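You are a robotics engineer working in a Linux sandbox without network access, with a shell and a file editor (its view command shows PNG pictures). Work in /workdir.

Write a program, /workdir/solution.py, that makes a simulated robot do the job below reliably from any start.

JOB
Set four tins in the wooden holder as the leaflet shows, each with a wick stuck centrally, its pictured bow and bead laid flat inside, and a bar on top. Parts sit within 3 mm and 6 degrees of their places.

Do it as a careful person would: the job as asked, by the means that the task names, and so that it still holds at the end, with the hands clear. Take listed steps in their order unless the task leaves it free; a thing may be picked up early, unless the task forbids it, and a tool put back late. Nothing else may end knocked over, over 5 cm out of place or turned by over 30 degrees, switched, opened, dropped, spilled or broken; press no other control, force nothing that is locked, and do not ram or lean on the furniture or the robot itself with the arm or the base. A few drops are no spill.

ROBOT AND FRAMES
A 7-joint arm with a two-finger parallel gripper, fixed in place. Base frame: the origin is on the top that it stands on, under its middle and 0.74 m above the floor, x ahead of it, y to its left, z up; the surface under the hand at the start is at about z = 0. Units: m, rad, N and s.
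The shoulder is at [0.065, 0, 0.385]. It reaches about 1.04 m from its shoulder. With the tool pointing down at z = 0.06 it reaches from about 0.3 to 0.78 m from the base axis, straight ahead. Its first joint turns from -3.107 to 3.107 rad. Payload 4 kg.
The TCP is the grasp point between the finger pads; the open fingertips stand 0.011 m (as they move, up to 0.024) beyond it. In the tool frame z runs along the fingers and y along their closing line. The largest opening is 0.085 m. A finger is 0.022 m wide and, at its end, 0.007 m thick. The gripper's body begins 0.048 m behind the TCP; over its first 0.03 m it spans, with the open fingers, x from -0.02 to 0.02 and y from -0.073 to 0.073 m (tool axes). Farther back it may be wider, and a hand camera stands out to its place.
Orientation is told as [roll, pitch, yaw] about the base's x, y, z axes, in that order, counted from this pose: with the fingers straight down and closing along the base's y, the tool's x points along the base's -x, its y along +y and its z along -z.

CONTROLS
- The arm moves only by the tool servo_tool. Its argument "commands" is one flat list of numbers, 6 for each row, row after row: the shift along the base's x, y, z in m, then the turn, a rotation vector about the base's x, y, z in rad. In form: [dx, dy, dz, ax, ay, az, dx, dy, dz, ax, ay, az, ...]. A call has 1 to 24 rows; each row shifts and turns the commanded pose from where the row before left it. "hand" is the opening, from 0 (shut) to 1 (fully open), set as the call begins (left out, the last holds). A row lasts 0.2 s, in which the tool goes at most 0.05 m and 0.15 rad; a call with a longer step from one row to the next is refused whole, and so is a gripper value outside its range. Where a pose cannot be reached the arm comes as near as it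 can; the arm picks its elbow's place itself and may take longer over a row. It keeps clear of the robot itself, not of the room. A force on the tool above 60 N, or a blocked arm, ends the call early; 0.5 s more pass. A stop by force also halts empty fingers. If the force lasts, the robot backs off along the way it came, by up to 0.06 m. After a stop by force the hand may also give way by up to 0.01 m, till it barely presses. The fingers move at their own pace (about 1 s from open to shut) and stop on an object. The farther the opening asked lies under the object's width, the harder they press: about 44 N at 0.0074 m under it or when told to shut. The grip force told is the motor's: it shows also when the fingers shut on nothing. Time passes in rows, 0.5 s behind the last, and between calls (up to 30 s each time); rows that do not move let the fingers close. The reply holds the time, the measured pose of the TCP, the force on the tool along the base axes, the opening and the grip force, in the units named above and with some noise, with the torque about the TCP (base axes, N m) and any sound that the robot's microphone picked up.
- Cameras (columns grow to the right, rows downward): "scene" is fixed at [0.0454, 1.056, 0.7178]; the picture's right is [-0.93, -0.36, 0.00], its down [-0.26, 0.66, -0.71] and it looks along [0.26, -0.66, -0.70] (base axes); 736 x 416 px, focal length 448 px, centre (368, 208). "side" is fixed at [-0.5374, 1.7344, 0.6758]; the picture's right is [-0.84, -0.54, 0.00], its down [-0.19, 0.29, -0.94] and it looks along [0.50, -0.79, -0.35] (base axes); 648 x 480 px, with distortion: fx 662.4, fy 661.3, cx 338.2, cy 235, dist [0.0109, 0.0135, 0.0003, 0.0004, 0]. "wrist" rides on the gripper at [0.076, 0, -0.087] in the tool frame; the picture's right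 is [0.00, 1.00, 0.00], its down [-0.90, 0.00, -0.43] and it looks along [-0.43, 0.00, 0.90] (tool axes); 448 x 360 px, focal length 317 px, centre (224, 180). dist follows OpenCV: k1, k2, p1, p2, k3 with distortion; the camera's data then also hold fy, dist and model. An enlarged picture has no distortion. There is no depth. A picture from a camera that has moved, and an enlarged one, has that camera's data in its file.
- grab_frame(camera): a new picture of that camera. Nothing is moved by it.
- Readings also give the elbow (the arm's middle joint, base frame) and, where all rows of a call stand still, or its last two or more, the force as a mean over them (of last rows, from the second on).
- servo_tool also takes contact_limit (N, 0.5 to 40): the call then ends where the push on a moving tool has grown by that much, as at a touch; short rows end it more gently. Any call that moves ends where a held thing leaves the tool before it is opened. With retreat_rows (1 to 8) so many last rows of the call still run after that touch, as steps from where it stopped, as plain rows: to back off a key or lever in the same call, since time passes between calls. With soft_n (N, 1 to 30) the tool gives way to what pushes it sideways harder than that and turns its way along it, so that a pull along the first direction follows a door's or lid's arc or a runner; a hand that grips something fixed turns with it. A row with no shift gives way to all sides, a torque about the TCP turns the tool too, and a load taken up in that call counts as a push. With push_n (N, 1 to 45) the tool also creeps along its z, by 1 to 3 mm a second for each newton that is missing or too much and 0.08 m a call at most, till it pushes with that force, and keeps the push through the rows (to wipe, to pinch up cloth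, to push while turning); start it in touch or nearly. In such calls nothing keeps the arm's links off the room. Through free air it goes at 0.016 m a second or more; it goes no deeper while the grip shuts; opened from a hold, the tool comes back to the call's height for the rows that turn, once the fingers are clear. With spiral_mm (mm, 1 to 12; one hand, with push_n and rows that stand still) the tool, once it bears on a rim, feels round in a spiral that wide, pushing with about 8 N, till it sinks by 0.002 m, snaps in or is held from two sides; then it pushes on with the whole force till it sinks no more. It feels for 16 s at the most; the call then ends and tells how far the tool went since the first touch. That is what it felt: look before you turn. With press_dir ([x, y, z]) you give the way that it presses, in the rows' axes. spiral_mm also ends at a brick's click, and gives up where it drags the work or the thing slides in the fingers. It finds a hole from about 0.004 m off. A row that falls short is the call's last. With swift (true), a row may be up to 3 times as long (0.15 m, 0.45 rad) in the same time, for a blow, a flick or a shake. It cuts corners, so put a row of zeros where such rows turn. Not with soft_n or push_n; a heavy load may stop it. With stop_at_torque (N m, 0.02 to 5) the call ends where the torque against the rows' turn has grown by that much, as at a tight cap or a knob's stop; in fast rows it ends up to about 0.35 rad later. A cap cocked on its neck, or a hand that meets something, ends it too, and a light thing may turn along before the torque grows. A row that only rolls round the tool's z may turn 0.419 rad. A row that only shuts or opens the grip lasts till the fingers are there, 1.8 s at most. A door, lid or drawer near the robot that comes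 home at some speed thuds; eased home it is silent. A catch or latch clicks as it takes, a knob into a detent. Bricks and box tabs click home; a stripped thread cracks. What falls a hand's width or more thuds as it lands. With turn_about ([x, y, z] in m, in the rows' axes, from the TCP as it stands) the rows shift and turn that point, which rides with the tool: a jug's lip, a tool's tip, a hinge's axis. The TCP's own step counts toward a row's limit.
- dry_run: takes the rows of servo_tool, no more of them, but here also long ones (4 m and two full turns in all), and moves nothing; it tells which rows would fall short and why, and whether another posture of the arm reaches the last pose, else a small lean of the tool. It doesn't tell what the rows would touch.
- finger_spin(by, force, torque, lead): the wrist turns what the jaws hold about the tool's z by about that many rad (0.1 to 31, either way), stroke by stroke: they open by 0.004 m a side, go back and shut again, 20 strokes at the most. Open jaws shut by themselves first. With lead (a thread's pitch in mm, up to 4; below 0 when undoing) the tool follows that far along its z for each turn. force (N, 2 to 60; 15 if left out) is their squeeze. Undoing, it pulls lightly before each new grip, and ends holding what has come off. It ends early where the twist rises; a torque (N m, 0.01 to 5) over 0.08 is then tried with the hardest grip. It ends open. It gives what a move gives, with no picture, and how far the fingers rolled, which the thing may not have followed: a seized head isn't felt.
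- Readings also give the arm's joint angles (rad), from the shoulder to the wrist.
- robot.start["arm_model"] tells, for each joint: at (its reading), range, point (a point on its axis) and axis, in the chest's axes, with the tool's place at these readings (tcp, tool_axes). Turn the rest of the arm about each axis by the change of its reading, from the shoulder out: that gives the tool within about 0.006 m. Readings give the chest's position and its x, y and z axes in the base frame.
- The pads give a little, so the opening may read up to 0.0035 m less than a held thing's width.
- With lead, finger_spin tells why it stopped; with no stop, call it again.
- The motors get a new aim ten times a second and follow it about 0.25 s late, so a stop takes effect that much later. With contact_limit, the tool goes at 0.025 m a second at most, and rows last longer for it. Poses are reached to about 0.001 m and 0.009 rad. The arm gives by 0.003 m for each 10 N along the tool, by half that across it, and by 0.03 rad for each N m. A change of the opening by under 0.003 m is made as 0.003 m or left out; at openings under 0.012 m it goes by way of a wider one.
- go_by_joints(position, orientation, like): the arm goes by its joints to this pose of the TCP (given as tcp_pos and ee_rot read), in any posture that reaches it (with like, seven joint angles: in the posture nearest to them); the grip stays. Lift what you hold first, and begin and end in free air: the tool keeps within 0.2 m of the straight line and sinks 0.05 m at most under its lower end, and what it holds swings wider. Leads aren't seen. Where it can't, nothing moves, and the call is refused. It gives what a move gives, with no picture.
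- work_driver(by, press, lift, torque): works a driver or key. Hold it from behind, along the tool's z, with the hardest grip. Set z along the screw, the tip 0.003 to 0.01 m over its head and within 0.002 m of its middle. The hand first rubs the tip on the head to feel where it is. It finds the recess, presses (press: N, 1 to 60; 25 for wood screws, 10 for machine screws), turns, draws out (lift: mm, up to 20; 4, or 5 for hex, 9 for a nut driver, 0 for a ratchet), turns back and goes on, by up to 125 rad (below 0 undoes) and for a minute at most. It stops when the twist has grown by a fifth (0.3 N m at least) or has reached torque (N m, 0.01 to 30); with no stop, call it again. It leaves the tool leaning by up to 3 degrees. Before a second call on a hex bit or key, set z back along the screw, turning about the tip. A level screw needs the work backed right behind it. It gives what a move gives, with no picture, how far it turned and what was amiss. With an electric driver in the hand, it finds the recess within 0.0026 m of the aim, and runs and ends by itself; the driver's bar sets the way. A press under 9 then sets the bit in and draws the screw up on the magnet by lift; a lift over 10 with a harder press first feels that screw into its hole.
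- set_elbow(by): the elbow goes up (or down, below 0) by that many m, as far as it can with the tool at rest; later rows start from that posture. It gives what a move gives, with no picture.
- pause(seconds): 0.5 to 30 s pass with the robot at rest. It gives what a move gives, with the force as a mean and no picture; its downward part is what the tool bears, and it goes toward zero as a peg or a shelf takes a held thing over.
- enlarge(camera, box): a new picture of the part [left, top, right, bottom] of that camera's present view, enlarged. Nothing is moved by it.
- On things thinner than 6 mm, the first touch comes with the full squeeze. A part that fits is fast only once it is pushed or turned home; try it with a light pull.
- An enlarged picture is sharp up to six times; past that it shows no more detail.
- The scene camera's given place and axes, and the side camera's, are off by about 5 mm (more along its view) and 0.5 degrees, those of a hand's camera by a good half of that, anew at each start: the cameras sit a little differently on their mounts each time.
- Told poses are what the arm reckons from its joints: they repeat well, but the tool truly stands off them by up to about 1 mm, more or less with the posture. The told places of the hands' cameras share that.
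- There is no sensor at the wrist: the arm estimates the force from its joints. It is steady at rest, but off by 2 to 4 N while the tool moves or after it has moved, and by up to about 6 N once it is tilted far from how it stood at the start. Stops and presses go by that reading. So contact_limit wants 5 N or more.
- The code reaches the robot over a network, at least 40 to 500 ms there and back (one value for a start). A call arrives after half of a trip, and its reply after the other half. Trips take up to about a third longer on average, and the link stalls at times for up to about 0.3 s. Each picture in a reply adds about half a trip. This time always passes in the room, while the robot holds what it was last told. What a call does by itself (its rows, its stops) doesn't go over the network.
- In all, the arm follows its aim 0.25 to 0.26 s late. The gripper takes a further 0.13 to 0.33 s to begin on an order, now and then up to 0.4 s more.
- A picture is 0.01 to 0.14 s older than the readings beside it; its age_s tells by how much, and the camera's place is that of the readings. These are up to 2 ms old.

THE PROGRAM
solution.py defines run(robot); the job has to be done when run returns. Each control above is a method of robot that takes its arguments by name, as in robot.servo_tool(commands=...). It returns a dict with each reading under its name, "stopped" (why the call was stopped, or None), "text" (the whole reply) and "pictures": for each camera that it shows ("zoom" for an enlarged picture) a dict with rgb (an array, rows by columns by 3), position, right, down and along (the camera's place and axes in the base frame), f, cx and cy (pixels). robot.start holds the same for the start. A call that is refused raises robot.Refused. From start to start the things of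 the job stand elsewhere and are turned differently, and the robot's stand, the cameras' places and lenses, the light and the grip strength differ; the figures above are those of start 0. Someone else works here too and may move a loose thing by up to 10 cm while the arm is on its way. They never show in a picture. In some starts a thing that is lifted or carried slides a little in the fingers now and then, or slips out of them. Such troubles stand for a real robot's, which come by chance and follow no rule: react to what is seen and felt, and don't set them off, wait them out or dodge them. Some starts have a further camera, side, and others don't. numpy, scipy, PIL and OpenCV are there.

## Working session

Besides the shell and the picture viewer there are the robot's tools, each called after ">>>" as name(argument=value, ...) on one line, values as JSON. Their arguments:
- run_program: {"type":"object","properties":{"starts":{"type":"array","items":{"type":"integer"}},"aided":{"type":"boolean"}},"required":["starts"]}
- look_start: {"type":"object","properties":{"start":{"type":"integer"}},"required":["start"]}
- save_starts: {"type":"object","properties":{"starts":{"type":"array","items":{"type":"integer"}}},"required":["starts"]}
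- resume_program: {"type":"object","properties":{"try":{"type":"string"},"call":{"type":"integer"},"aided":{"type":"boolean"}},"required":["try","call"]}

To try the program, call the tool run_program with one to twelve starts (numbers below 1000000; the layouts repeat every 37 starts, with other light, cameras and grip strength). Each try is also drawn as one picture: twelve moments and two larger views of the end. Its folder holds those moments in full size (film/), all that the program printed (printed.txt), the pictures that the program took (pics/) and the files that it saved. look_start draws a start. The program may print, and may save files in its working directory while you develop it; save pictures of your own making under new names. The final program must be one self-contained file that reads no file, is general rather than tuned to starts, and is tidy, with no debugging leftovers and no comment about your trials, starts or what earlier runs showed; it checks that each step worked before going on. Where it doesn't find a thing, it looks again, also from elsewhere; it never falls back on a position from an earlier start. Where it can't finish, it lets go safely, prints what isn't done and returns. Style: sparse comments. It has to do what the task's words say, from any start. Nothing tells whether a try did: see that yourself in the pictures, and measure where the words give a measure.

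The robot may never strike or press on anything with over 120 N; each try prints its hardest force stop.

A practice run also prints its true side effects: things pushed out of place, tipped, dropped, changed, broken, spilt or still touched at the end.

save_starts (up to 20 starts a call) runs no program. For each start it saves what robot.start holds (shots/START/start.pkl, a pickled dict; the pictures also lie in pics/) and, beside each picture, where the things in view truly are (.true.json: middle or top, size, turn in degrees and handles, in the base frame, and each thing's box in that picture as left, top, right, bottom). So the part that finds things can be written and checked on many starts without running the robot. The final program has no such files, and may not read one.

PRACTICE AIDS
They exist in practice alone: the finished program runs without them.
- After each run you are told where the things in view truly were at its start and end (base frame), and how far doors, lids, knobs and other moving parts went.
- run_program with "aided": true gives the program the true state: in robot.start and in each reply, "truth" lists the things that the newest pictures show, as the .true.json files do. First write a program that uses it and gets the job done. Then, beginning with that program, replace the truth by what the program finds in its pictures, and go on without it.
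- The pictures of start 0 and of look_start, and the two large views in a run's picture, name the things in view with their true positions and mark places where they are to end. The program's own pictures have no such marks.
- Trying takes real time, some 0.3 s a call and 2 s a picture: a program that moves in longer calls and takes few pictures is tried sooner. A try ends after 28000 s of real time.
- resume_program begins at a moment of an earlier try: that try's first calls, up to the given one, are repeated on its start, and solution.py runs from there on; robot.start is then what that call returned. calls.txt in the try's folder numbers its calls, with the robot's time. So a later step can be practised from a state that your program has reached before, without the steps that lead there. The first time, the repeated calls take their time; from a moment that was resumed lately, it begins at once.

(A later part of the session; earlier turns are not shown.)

```bash
cd /workdir && cat src/e_world.py src/f_grips.py
```

```text
# ---------------------------------------------------------------- what stands on the bench

STAND = np.array([-0.083, -0.123, 0.058]), np.array([0.123, 0.223, 0.101])
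POLE = np.array([-0.085, 0.145, 0.0]), np.array([-0.015, 0.215, 0.7])
TRAY_HALF, TRAY_FLOOR, TRAY_RIM = np.array([0.097, 0.054]), 0.004, 0.008
CARD_HALF, CARD_TOP = np.array([0.092, 0.0225]), 0.006
LEAFLET_WIDTH, LEAFLET_HEIGHT, LEAFLET_SLOPE = 0.42, 0.3, np.radians(62)


def find_slab(views, area, palette, half):
    """A pale-edged, flat rectangle of the given size, or None."""
    grid = Grid(*area, 0.0025)
    edge, count = mosaic(views, grid, 0.007, palette.grey)
    taken, _ = mosaic(views, grid, 0.007, lambda view: 1 - palette.bare(view))
    taken[count == 0] = 0.5
    scores, yaws = best_turn(grid.step, 0.125, np.radians(np.arange(0, 180, 2)), lambda local: (
        mean_under(edge, inside(local, half) & ~inside(local, half - 0.004)) / 3
        + mean_under(taken, inside(local, half)) * 2 / 3
        - mean_under(taken, inside(local, half + 0.008) & ~inside(local, half + 0.001))))
    for row, col in summits(scores, 0.65, 20):
        return Frame(grid.place(col, row), grid.frame.yaw + yaws[row, col])
    return None


def find_leaflet(views, holder, palette):
    """The middle of the leaflet's foot, with x pointing behind it, or None."""
    grid = Grid(holder, 0.6, 0.004)
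    bare, count = mosaic(views, grid, 0.002, palette.bare)
    grey, _ = mosaic(views, grid, 0.002, palette.grey)
    sheet = np.float32((count > 0) * grey * (1 - bare))

    def score(local):
        depth, along = local[..., 0], abs(local[..., 1]) - LEAFLET_WIDTH / 2
        return (mean_under(sheet, (abs(depth - 0.005) < 0.005) & (along < 0))
                + mean_under(bare, (abs(depth + 0.005) < 0.005) & (along < 0))
                + mean_under(bare, (abs(depth - 0.005) < 0.005) & (abs(along - 0.02) < 0.02)) / 2) / 2.5

    scores, yaws = best_turn(grid.step, 0.26, np.radians(np.arange(0, 360, 1.5)), score)
    for row, col in summits(scores, 0.8, 30):
        return Frame(grid.place(col, row), holder.yaw + yaws[row, col])
    return None


def lies_on(frame, half, points):
    return inside(frame.into(points), half) if frame else np.zeros(np.shape(points)[:-1], bool)


def shell(low, high, step):
    points = lattice(low, high, step)
    return points[np.any(np.isclose(points, low) | np.isclose(points, high), axis=1)]


def body_points(part):
    if part.kind == "wick":
        return np.vstack([part.foot + np.outer(np.linspace(0, WICK_H, 15), part.axis), tab_ring(part.foot, part.axis, 12)])
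    if part.kind == "tin":
        return part.foot + np.vstack([ring(TIN_R, TIN_H, 48), ring(0.026, TIN_H / 2), ring(TIN_FOOT_R, 0)])
    if part.kind == "bead":
        return part.foot + np.vstack([ring(BEAD_R, BEAD_MID, 10), ring(0.004, 2 * BEAD_MID - 0.001, 5)])
    half, top = (BAR_HALF, BAR_H) if part.kind == "bar" else (BOW_HALF, BOW_H)
    points = part.frame.out(lattice(-half, half, 0.005), part.foot[2] + top)
    return points - np.outer((points - part.foot)[:, :2] @ part.axis[:2] / part.axis[2], UP)


def hull_points(part):
    """Points round all that a part hides from above."""
    points = body_points(part)
    if part.kind == "wick":
        return points
    points = np.vstack([points, points - np.outer(points[:, 2] - part.foot[2], UP) * (part.kind != "bead")])
    return (points[:, None] + ring(0.001, 0, 4)).reshape(-1, 3)


def box_gap(local, boxes):
    """The least distance of points from the boxes; below 0 inside one."""
    least = 1.0
    for low, high in boxes:
        beyond = np.maximum(np.subtract(low, local), local - high)
        worst = beyond.max(1)
        k = worst < min(least, 0.04)
        if k.any():
            least = min(least, np.where(worst[k] < 0, worst[k], np.linalg.norm(np.maximum(beyond[k], 0), axis=1)).min())
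    return min(least, 0.04)


class World:
    """The holder, the tray, the loose parts and whatever else is in the hand's way."""

    def __init__(self, views, holder):
        self.holder, self.area = holder, (holder, 0.45)
        self.palette = Palette(views, holder)
        self.leaflet = find_leaflet(views, holder, self.palette)
        self.parts, self.wall = [], 0.0
        self.map(views)

    def map(self, views):
        """Carves away all the space through which a camera has seen the bare top. Behind the holder that ends at a wall."""
        self.tray, self.card = (find_slab(views, self.area, self.palette, half) for half in (TRAY_HALF, CARD_HALF))
        self.grid = grid = Grid(self.holder, 0.6, 0.004)
        points = grid.points(0)
        clear = {view: cv2.erode(np.maximum(self.palette.bare(view), self.palette.wooden(view)), np.ones((2, 2)))
                 for view in views}
        known = self.on_holder(points, 0.006) | lies_on(self.tray, TRAY_HALF + 0.006, points)
        known |= lies_on(self.card, CARD_HALF + 0.006, points)
        known |= np.all((points[..., :2] > STAND[0][:2] - 0.03) & (points[..., :2] < STAND[1][:2] + 0.03), -1)
        for tin in spot_tins(views, self.area, self.palette):
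            if fit_rim(showing(views, tin.middle), tin).score > 0.4:
                known |= np.linalg.norm(points - tin.foot, axis=-1) < TIN_R + 0.012
        behind = np.zeros(grid.shape, bool)
        if self.leaflet:
            behind = inside(self.leaflet.into(points) - [0.15, 0], [0.152, LEAFLET_WIDTH / 2 + 0.004])

        bare, count = mosaic(views, grid, 0.0, self.palette.bare)
        self.wall = grid.local[ndimage.binary_opening(bare * count > 0.9, np.ones((3, 3)))][:, 0].max(initial=self.wall)
        share, count = mosaic(views, grid, 0.004, clear.get)
        solid = ndimage.binary_opening((share * count < 0.5) & ~known & ~behind, np.ones((5, 5)))
        self.heights = np.zeros(grid.shape)
        blobs, _ = ndimage.label(solid)
        big = np.bincount(blobs.ravel())[blobs] * grid.step ** 2 > 0.005
        levels = np.arange(0.008, 0.275, 0.012)
        cloud = []
        for z in levels:
            self.heights[solid] = z
            share, count = mosaic(views, grid, z, clear.get)
            above = solid & (share * count < 0.5) & (big | (z < 0.04))
            skin = solid & ~ndimage.binary_erosion(above, iterations=2, border_value=1)
            cloud.append(points[::2, ::2][skin[::2, ::2]] + z * UP)
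            solid = above
        self.heights[behind] = 0.3
        cloud += [shell(*STAND, 0.012), shell(*POLE, 0.02)]
        if self.leaflet:
            face = lattice((0, -LEAFLET_WIDTH / 2), (LEAFLET_HEIGHT, LEAFLET_WIDTH / 2), 0.008)
            cloud.append(self.leaflet.out(face * [np.cos(LEAFLET_SLOPE), 1]) + np.outer(face[:, 0] * np.sin(LEAFLET_SLOPE), UP))
        self.furniture = np.vstack(cloud)

        top = lattice(HOLDER_LOW, HOLDER_HIGH, 0.005)
        top = top[np.linalg.norm(top[:, None] - POCKETS, axis=2).min(1) > POCKET_R]
        low = [self.holder.out(top, HOLDER_TOP)]
        if self.card:
            low.append(self.card.out(lattice(-CARD_HALF, CARD_HALF, 0.005), CARD_TOP))
        if self.tray:
            low.append(self.tray.out(shell(-TRAY_HALF + 0.001, TRAY_HALF - 0.001, 0.004), TRAY_RIM))
        self.fixtures = np.vstack(low)

    def on_holder(self, points, margin=0.0):
        local = self.holder.into(points)
        return np.all((local > HOLDER_LOW - margin) & (local < HOLDER_HIGH + margin), -1)

    def pocket(self, k):
        return self.holder.out(POCKETS[k], POCKET_FLOOR)

    def cell(self, point):
        col, row = np.clip(self.grid.cell(point).round().astype(int), 0, 2 * self.grid.mid)
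        return row, col

    def cluttered(self, point):
        return self.heights[self.cell(point)] > 0

    def tin_at(self, point):
        return next((tin for tin in self.of("tin") if apart(tin.foot, point) < TIN_R - 0.004), None)

    def floor(self, point):
        """The height of what a small thing at this place rests on."""
        if self.tin_at(point):
            return self.tin_at(point).foot[2] + TIN_FLOOR
        if self.on_holder(point):
            return POCKET_FLOOR if min(apart(self.pocket(k), point) for k in range(4)) < POCKET_R else HOLDER_TOP
        if lies_on(self.tray, TRAY_HALF, point):
            return TRAY_FLOOR
        return CARD_TOP if lies_on(self.card, CARD_HALF, point) else 0.0

    def grounded(self, part):
        """The part as it rests on its floor, if it was seen upright and near that."""
        floor = self.floor(part.foot)
        return part if part.leaning or abs(part.foot[2] - floor) > 0.003 else replace(part, foot=at_height(part.foot, floor))

    def of(self, kind, placed=None):
        return [part for part in self.parts if part.kind == kind and placed in (None, part.placed)]

    def obstacles(self, skip=(), berth=0.001):
        """A function that tells how near the hand, with its load, comes to anything."""
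        small = np.vstack([self.fixtures] + [body_points(part) for part in self.parts if part not in skip])

        def clearance(pose, gap, load=()):
            boxes = finger_boxes(gap) + body_boxes(gap) + list(load)
            body = pose.out(np.vstack([corners(*box) for box in body_boxes(gap)]))
            rear = max(self.holder.into(body)[:, 0].max(), self.holder.into(SHOULDER + pose.wrist)[0] + WRIST_R)
            least = min(body[:, 2].min(), self.wall - 0.005 - rear)
            for points, size in ((self.furniture, 0.005), (small, berth)):
                near = points[(abs(points - pose.out([0, 0, -0.13])) < 0.25).all(1)]
                local = pose.into(near)
                local = local[(abs(local[:, :2]) < 0.14).all(1) & (local[:, 2] < 0.11)]
                if len(local):
                    least = min(least, box_gap(local, boxes) - size)
            return least

        return clearance


# ---------------------------------------------------------------- ways to take a part

KNOT_X = 0.0013


@dataclass
class Grip:
    pose: Pose
    wide: float  # the opening on the way in and out
    width: float  # the opening on the part
    squeeze: float  # the opening asked
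    cost: float
    direct: bool = False  # whether the part can go to its place in this grip
    rights: bool = False  # whether the part is to be turned upright, or rolled over, in this grip

    @property
    def hover(self):
        return self.pose.backed(0.065)


def pad_on(point, axes, gap, across=0.0, back=0.0):
    """The pose that brings a spot between the pads, `back` from their tips, to a point."""
    return Pose(point - axes @ np.array([across, 0, tip_reach(gap) - back]), axes)


def pitched(side, degrees):
    """Tool axes leaning about the closing line; above 0 the hand leans away from its camera."""
    return tool_axes(side, np.radians(degrees), side + np.pi)


def low_corner(degrees):
    return -PAD_HALF * np.clip(degrees / 25, -1, 1)


def tips_at(pose, gaps, z):
    return pose.moved((z - min(lowest(pose, finger_boxes(gap)) for gap in gaps)) * UP)


def carried(pose, part, foot, yaw):
    """The pose that keeps the hand's hold on a part when that is at another place."""
    spin = turn((yaw - part.yaw) * UP)
    return Pose(foot + spin @ (pose.p - part.foot), spin @ pose.axes)


def all_round(count=24):
    return np.arange(count) * 2 * np.pi / count


def rolling_way(part):
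    """Where the top of a bow or a bar goes when that is rolled about its length."""
    return part.yaw + np.pi / 2 * (part.kind == "bar")


def righting(part):
    """The turn that stands a wick up or levels a bar, or that rolls a bow or a bar on to its next side."""
    if part.leaning:
        return Rotation.align_vectors([UP], [part.axis])[0].as_matrix()
    return turn(np.radians(83) * np.cross(UP, unit(rolling_way(part))))


def rolling_grips(part, point, wide, width):
    """Grips by the two ends, with the hand leaning against the way of the roll."""
    for lean in (47, -36):
        axes = pitched(rolling_way(part) + np.pi * (lean < 0), lean)
        pose = pad_on(point, axes, width, low_corner(lean) * (part.kind == "bow"))
        yield Grip(tips_at(pose, (wide, width), part.foot[2] + 0.0007), wide, width, width - 0.004, -1.5, rights=True)


def tin_grips(tin, world):
    for side, lean in itertools.product(all_round(), (0, 10, -10, 20, -20, 30, -30, 38, 45)):
        pose = pad_on(tin.foot + (TIN_H - 0.0005) * UP, pitched(side, lean), 0.057, back=0.0115)
        for wide in (0.072, 0.066):
            yield Grip(pose, wide, 0.0572, 0.054, abs(lean) / 30 + (wide < 0.07) * 0.5, direct=abs(lean) <= 30)


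def wick_grips(wick, world):
    if not wick.lying:
        for side, lean in itertools.product(all_round(), (0, 10, -10, 20, -20, 30, -30)):
            pose = pad_on(wick.foot + 0.042 * wick.axis, pitched(side, lean), 0.0023, back=0.01)
            yield Grip(pose, 0.018, 0.0023, 0.0, abs(lean) / 30, direct=lean == 0 and not wick.leaning)
        return
    for flip in (0, 1):
        side, sign = wick.yaw + flip * np.pi, 2 * flip - 1
        if wick.foot[2] < TAB_R + 0.0015 and world.floor(wick.foot + WICK_H * wick.axis) == 0 and wick.axis[2] < -0.08:
            for lean in (44, 40):
                pose = pad_on(wick.foot + 0.034 * wick.axis, pitched(side, sign * lean), 0.0023, low_corner(sign * lean))
                yield Grip(tips_at(pose, [0.0023], 0.0), 0.016, 0.0023, 0.0, (44 - lean) / 10 - 1, rights=True)
        for spot, lean, wide in itertools.product((0.02, 0.025, 0.03, 0.036, 0.044), (0, 15, -15, 30, -30), (0.014, 0.009)):
            point = wick.foot + spot * wick.axis
            pose = pad_on(point, pitched(side, lean), 0.0023, low_corner(lean))
            yield Grip(tips_at(pose, [0.0023], max(world.floor(point), point[2] - 0.003)), wide, 0.0023, 0.0,
                       1.5 + abs(lean) / 30 + abs(spot - 0.025) * 30 + (wide < 0.01) * 0.4)


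def bow_grips(bow, world):
    """The pads take the tips of the loops with their very edge, so that they fit into the tin."""
    if not bow.flat:
        yield from rolling_grips(bow, bow.frame.out([KNOT_X, 0]), 0.032, 0.0229)
    for flip, lean in itertools.product((0, 1), (0, 8, -8, 16, -16, 24, -24)):
        side = bow.yaw + flip * np.pi
        edge = (1 - 2 * flip) if lean == 0 else -np.sign(lean)
        outward = edge * (1 - 2 * flip)
        corner = bow.frame.out([KNOT_X + outward * (0.0007 if lean == 0 else 0.003), 0], bow.foot[2] + 0.002)
        yield Grip(pad_on(corner, pitched(side, lean), 0.0229, edge * PAD_HALF), 0.032, 0.0229, 0.019,
                   abs(lean) / 30, direct=bow.flat and lean == 0)


def bead_grips(bead, world):
    """The pads take the bead with a corner. In a tin they straddle the wick, and a slight lean keeps them above the bow."""
    tin = world.tin_at(bead.foot)
    if tin:
        for aside, flip in itertools.product((0, 0.15, -0.15, 0.3, -0.3), (0, 1)):
            inward = heading(tin.foot - bead.foot) + aside
            corner = bead.foot + (BEAD_MID - 0.0015) * UP - 0.002 * unit(inward)
            pose = pad_on(corner, pitched(inward + flip * np.pi, 6.5 - 13 * flip), 0.0148, (2 * flip - 1) * PAD_HALF)
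            yield Grip(pose, 0.0172, 0.0148, 0.011, 2 * abs(aside) + 0.3 * flip)
        return
    for side, (lean, edge) in itertools.product(all_round(), ((0, -1), (0, 1), (16, -1), (-16, 1), (26, -1), (-26, 1))):
        beyond, below = (0.003, 0.0025) if lean else (0.0025, 0.0015)
        corner = bead.foot + (BEAD_MID - below) * UP + edge * beyond * unit(side)
        yield Grip(pad_on(corner, pitched(side, lean), 0.0148, edge * PAD_HALF), 0.022, 0.0148, 0.011,
                   abs(lean) / 30 + 0.3 * (edge > 0), direct=not lean)


def bar_grips(bar, world):
    if bar.leaning:
        spin = righting(bar).T
        for grip in bar_grips(replace(bar, axis=UP), world):
            if not grip.rights and grip.width < 0.02:
                yield replace(grip, pose=Pose(bar.foot + spin @ (grip.pose.p - bar.foot), spin @ grip.pose.axes), rights=True)
        return
    if not bar.flat:
        yield from rolling_grips(bar, bar.foot, FULL_GAP, 0.076)
    thick = 0.014 if bar.flat else 0.0125
    for flip, lean, roll in itertools.product((0, np.pi), (0, 10, -10, 20, -20, 30, -30, 38, 44), (0, 12, -12)):
        for side, shifts, wide, width in ((bar.yaw + flip, (0, 0.015, -0.015, 0.028, -0.028), 0.026, thick),
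                                          (bar.yaw + flip + np.pi / 2, (0, 0.005, -0.005), FULL_GAP, 0.076)):
            if roll and width > 0.02 or world.tin_at(bar.foot) and (lean or roll):
                continue
            axes = pitched(side, lean) @ turn([np.radians(roll), 0, 0])
            for shift in shifts:
                across = low_corner(lean) * (1 if width < 0.02 else 0.7)
                pose = pad_on(bar.foot + 0.004 * UP + shift * unit(side), axes, width, across)
                plain = not (lean or roll)
                yield Grip(tips_at(pose, (wide, width), bar.foot[2] + (0.004 if plain else 0.0015)), wide, width,
                           width - 0.003, abs(lean) / 30 + abs(roll) / 8 + abs(shift) * 20 + 0.5 * (width > 0.02),
                           direct=bar.flat and abs(lean) <= 10 and not roll and not shift and width < 0.02)


GRIPS = {"tin": tin_grips, "wick": wick_grips, "bow": bow_grips, "bead": bead_grips, "bar": bar_grips}


def strain(pose):
    """How near a pose takes the arm to its stops, or to rolling its forearm over."""
    _, below, beside = wrist_bend(pose)
    return (0.5 * (pose.twist / 2.75) ** 4 + 0.3 * ramp(np.hypot(*pose.wrist[:2]), 0.28, 0.25)
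            + 0.8 * ramp(abs(beside) - 0.7 * max(below, 0), 0.03, 0.25))


def risk(room):
    return 1.5 * ramp(room, 0.007, 0.0) + (4 - 1000 * room if room < 0 else 0)
```

```bash
cd /workdir && cat exp/bead2.py; cat exp/cont.py; cat exp/spy.py; cat cl; cat ed.py; ls runs | tail -20; ls runs/078*; cat runs/078*/log.txt
```

```text
def experiment(job, log):
    robot=job.robot; W=job.world; arm=job.arm; way=unit(job.holder.yaw)
    def tin_now(k):
        return Frame(W.pocket(k),job.holder.yaw).into(job.look_at(job.done['tin'][k]).foot)*1000
    def tr(foot):
        job.close_up(foot,0.03); return job.true(Part('bead',foot))[5:]
    def put_bead(k):
        job.carry_over(k, 0.064)
        job.sight(k)
        foot = job.aim("bead", k)
        goal=job.line_up(foot)
        job.close_in(goal.moved(0.0045*UP)); a=tin_now(k)
        t=job.feel(-0.006*UP); z=(arm.pose.p-goal.p); b=tin_now(k)
        log('W down',t,Frame(np.zeros(3),job.holder.yaw).into(z)*1000,round(z[2]*1000,2),'tin',a,b,tr(foot))
        for i in range(3):
            job.release(0.004); log('W open',round(arm.gap*1000,1),'tin',tin_now(k),tr(foot))
            if i==2: break
            arm.open_to(0.011); arm.rest(2); arm.shift(0.003*UP); arm.shift(-0.003*UP,0.001)
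        job.check(arm.shift(0.012 * UP + 0.001 * way, 0.003))
        job.check(arm.shift(0.058 * UP, 0.012))
        return foot, 0.0
    job.put_bead=put_bead
    for k in range(4):
        job.inspect(k)
        for _ in range(5):
            if job.put('bead',k): break
        job.inspect(k)
def experiment(job,log):
    job.work()
def experiment(job, log):
    robot=job.robot; arm=job.arm; send=arm.send; last=[None]
    def spy(rows,**o):
        r=send(rows,**o)
        T=robot.r.grab_frame(camera='scene')['truth']; T=T.get('things',[]) if isinstance(T,dict) else T
        now={t['name']:(t['centre'],t['tilt']) for t in T if 'bead' in t['name'] or 'red' in t['name']}
        if last[0] and any(k in last[0] and now[k]!=last[0][k] for k in now): log('W moved',robot.n,arm.pose.p*1000,now)
        last[0]={**(last[0] or {}),**now}
        return r
    arm.send=spy
    job.put('bow',1); job.inspect(1); job.drag(1)
    log(last[0])
#!/bin/bash
# cl RUN START FROM TO [width]
F='s/ 0.0 m/ m/g; s/ s[01]\.[0-9]*//g; s/INSPECT/I/; s/: the arm was stopped: stopped//; s/; the commanded.*//; s/ direct True rights False//; s/ rights False//; s/ q \[.*//; s/ lean \[ *-*0\. *-*0\. *-*0\.\]//'
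awk -v a=$3 -v b=$4 '/^[0-9]+s/{t=$1+0} t>=a && t<=b' runs/$1_start$2/log.txt | grep -vE "^[0-9]+s +(${SKIP:-glide|feel|look #|STOP|took})" | tr -s ' ' | sed "$F" | cut -c1-${5:-200}
def sub(f,a,b,n=1):
    p=f'/workdir/src/{f}.py'; s=open(p).read()
    assert s.count(a)>=1, ('missing',f,a[:70])
    assert n!=1 or s.count(a)==1, ('dup',f,a[:70])
    open(p,'w').write(s.replace(a,b))
def fn(f,name,new):
    """replace def/class block by name"""
    import re
    p=f'/workdir/src/{f}.py'; L=open(p).read().split('\n')
    idx=[i for i,l in enumerate(L) if re.match(r'\s*(def|class) '+name+r'\b',l)]
    assert len(idx)==1,(name,idx)
    i=idx[0]; ind=len(L[i])-len(L[i].lstrip()); j=i+1
    while j<len(L) and (not L[j].strip() or len(L[j])-len(L[j].lstrip())>ind): j+=1
    while not L[j-1].strip(): j-=1
    if not new.strip():
        while j<len(L) and not L[j].strip(): j+=1
        L[i:j]=[]
    else: L[i:j]=new.strip('\n').split('\n')
    open(p,'w').write('\n'.join(L))
070_start6
070_start8
071_start0
071_start1
071_start11
071_start4
071_start7
071_start9
072_start4
073_start4
074_start4
075_start4
076_start4
077_start12
077_start13
077_start14
077_start15
077_start16
077_start17
078_start16
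calls.txt
film
film.png
log.txt
pics
printed.txt
solution.py
trace.txt
views.pkl
1607s INSPECT #1 0 | tin [ 0.54 -0.15] 0.0 m0.19 s1.00 t0 | wick [-1.21 -0.22] 0.0 m0.58 s1.00 t0 | bow [11.85  0.39] 0.4 m0.95 s0.93 t0
1607s PLAN 0 bead [ -68.94 -199.06    4.  ] yaw -153.9 sc 0.84 cost 1.17 direct False rights False lean [ 0. 26. -0.] twist 0.03 w 0.022
1624s   look #2 bead [ -69.93 -208.45    4.  ] yaw -153.9 sc 0.97 d [-0.99 -9.39] 0.0 TRUE [ -72.22 -209.87   11.  ] yaw 22 tilt 73
1624s PLAN 0 bead [ -69.93 -208.45    4.  ] yaw -153.9 sc 0.97 cost 1.17 direct False rights False lean [-13.  23.   0.] twist 0.34 w 0.022
1630s   look #3 bead [ -70.3  -207.77    4.  ] yaw -153.9 sc 0.96 d [-0.37  0.68] 0.0 TRUE [ -72.22 -209.87   11.  ] yaw 22 tilt 73
1635s   feel [ -5.63  -3.36 -13.02] False z 34.9 F [1.6 0.5 1.7]
1643s   took gap 0.0129 17.3 q [0.3 0.8 0.2 2.4 0.  0.4 0.3]
1653s   STOP stopped in row 5: the force on the tool changed by as much as was asked; the commanded pose now lies on the row's line, as far along as the tool got gap 0.0129
1654s   STOP stopped in row 1: the force on the tool changed by as much as was asked; the commanded pose now lies on the row's line, as far along as the tool got gap 0.0129
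1654s   feel [  0.57   0.27 -13.  ] True z 31.3 F [2.2 0.3 2.7]
1660s   parked
1680s   W examined bead [-199.36   58.09    0.  ] yaw -134.9 sc 0.88 flat False [0. 0. 1.] TRUE [-200.68   56.48    7.  ] yaw 34 tilt 73
1692s   STOP stopped in row 3: the force on the tool changed by as much as was asked; the commanded pose now lies on the row's line, as far along as the tool got gap 0.0
1694s   STOP stopped in row 2: the force on the tool changed by as much as was asked; the commanded pose now lies on the row's line, as far along as the tool got gap 0.0
1694s   feel [-0. -0. -8.] True z 37.5 F [1.  0.1 2.2]
1701s   W roll True [7.26 4.41 0.  ] 4 tilt 73
1720s   W examined bead [-197.68   67.24    0.  ] yaw -134.9 sc 0.94 flat False [0. 0. 1.] TRUE [-198.57   65.68    7.  ] yaw 6 tilt 0
1720s   W stood True  6 tilt 0
1720s PLAN 0 bead [-197.68   67.24    0.  ] yaw -134.9 sc 0.94 cost 0.0 direct True rights False lean [ 0. -0.  0.] twist -0.01 w 0.022
1729s   look #10 bead [-196.96   67.42    0.  ] yaw -134.9 sc 0.96 d [0.72 0.19] 0.0 TRUE [-198.57   65.68    7.  ] yaw 6 tilt 0
1734s   feel [  0.08   0.3  -13.66] False z 30.6 F [1.6 0.3 0.8]
1740s   took gap 0.0137 16.1 q [ 0.8  0.8  0.   2.1 -0.   0.3  0. ]
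1745s   look #11 tin [-44.95  42.62   6.  ] yaw 45.1 sc 1.00 d [ 0.52 -0.23] 0.0 TRUE [-45.8   41.91  19.  ] yaw 107 tilt 0
1745s   look #12 bead [-60.25  43.36  71.31] yaw 134.1 sc 0.95 d [-1.53  0.13] 0.0 TRUE [-61.36  43.3   79.  ] yaw -87 tilt 1
1753s   glide left 0.13
1753s   look #13 tin [-44.46  41.77   6.  ] yaw 45.1 sc 0.97 d [ 0.48 -0.85] 0.0 TRUE [-45.8   41.91  19.  ] yaw 107 tilt 0
1755s   STOP stopped in row 3: the force on the tool changed by as much as was asked; the commanded pose now lies on the row's line, as far along as the tool got gap 0.0137
1757s   STOP stopped in row 1: the force on the tool changed by as much as was asked; the commanded pose now lies on the row's line, as far along as the tool got gap 0.0137
1757s   feel [-0. -0. -6.] True z 38.7 F [ 0.6 -0.1  2.5]
1757s   look #14 tin [-44.23  42.03   6.  ] yaw 45.1 sc 0.88 d [ 0.71 -0.59] 0.0 TRUE [-45.8   41.91  19.  ] yaw 107 tilt 0
1757s W down True [-0.3  0.6] 0.11 tin [ 1.54 -1.23] [ 1.77 -0.97] [-59.94  41.88  15.  ] yaw -87 tilt 1
1761s   look #16 tin [-44.33  41.98   6.  ] yaw 45.1 sc 0.95 d [ 0.61 -0.64] 0.0 TRUE [-45.8   41.91  19.  ] yaw 107 tilt 0
1761s W open 17.5 tin [ 1.67 -1.02] [-59.94  41.88  16.  ] yaw -87 tilt 0
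1771s   look #18 tin [-44.43  42.2    6.  ] yaw 45.1 sc 0.90 d [ 0.52 -0.42] 0.0 TRUE [-45.8   41.91  19.  ] yaw 106 tilt 0
1771s W open 17.9 tin [ 1.57 -0.8 ] [-62.06  42.59  16.  ] yaw -83 tilt 20
1778s   STOP stopped in row 1: the held thing left the tool; the commanded pose is now the measured one gap 0.0106
1781s   look #20 tin [-45.12  42.23   6.  ] yaw 45.1 sc 1.00 d [-0.17 -0.39] 0.0 TRUE [-47.21  41.91  19.  ] yaw 106 tilt 0
1781s W open 14.8 tin [ 0.88 -0.77] [-62.77  41.88  15.  ] yaw -64 tilt 38
1796s INSPECT #23 0 | tin [0.07 0.35] 0.0 m0.12 s1.00 t0 | wick [-2.15  0.07] 0.0 m0.75 s1.00 t0 | bow [13.5   0.67] -0.3 m1.47 s0.93 t0 | bead [-16.07  -0.  ] 0.0 minf s0.96 t38
1801s INSPECT #25 1 | tin [-0.13 -0.38] 0.0 m0.13 s1.00 t0 | wick [-2.34 -0.32] 0.0 m0.79 s1.00 t0 | bow [11.16 -0.44] -0.1 m0.78 s0.96 t0
1801s PLAN 1 bead [ -27.07 -198.97    4.  ] yaw -132.7 sc 0.80 cost 0.83 direct False rights False lean [ 8. 14. -0.] twist -0.23 w 0.022
1812s   look #26 bead [ -27.07 -198.97    4.  ] yaw -132.7 sc 0.00 d [0. 0.] 0.0 TRUE [ -29.06 -220.4    11.  ] yaw 171 tilt 148
!! Stopping: a bead is not where it was
!! Not done: bow 1, bead 1, bead 2, bead 3, bead 4, bar 1, bar 2, bar 3, bar 4
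!! real 73
```

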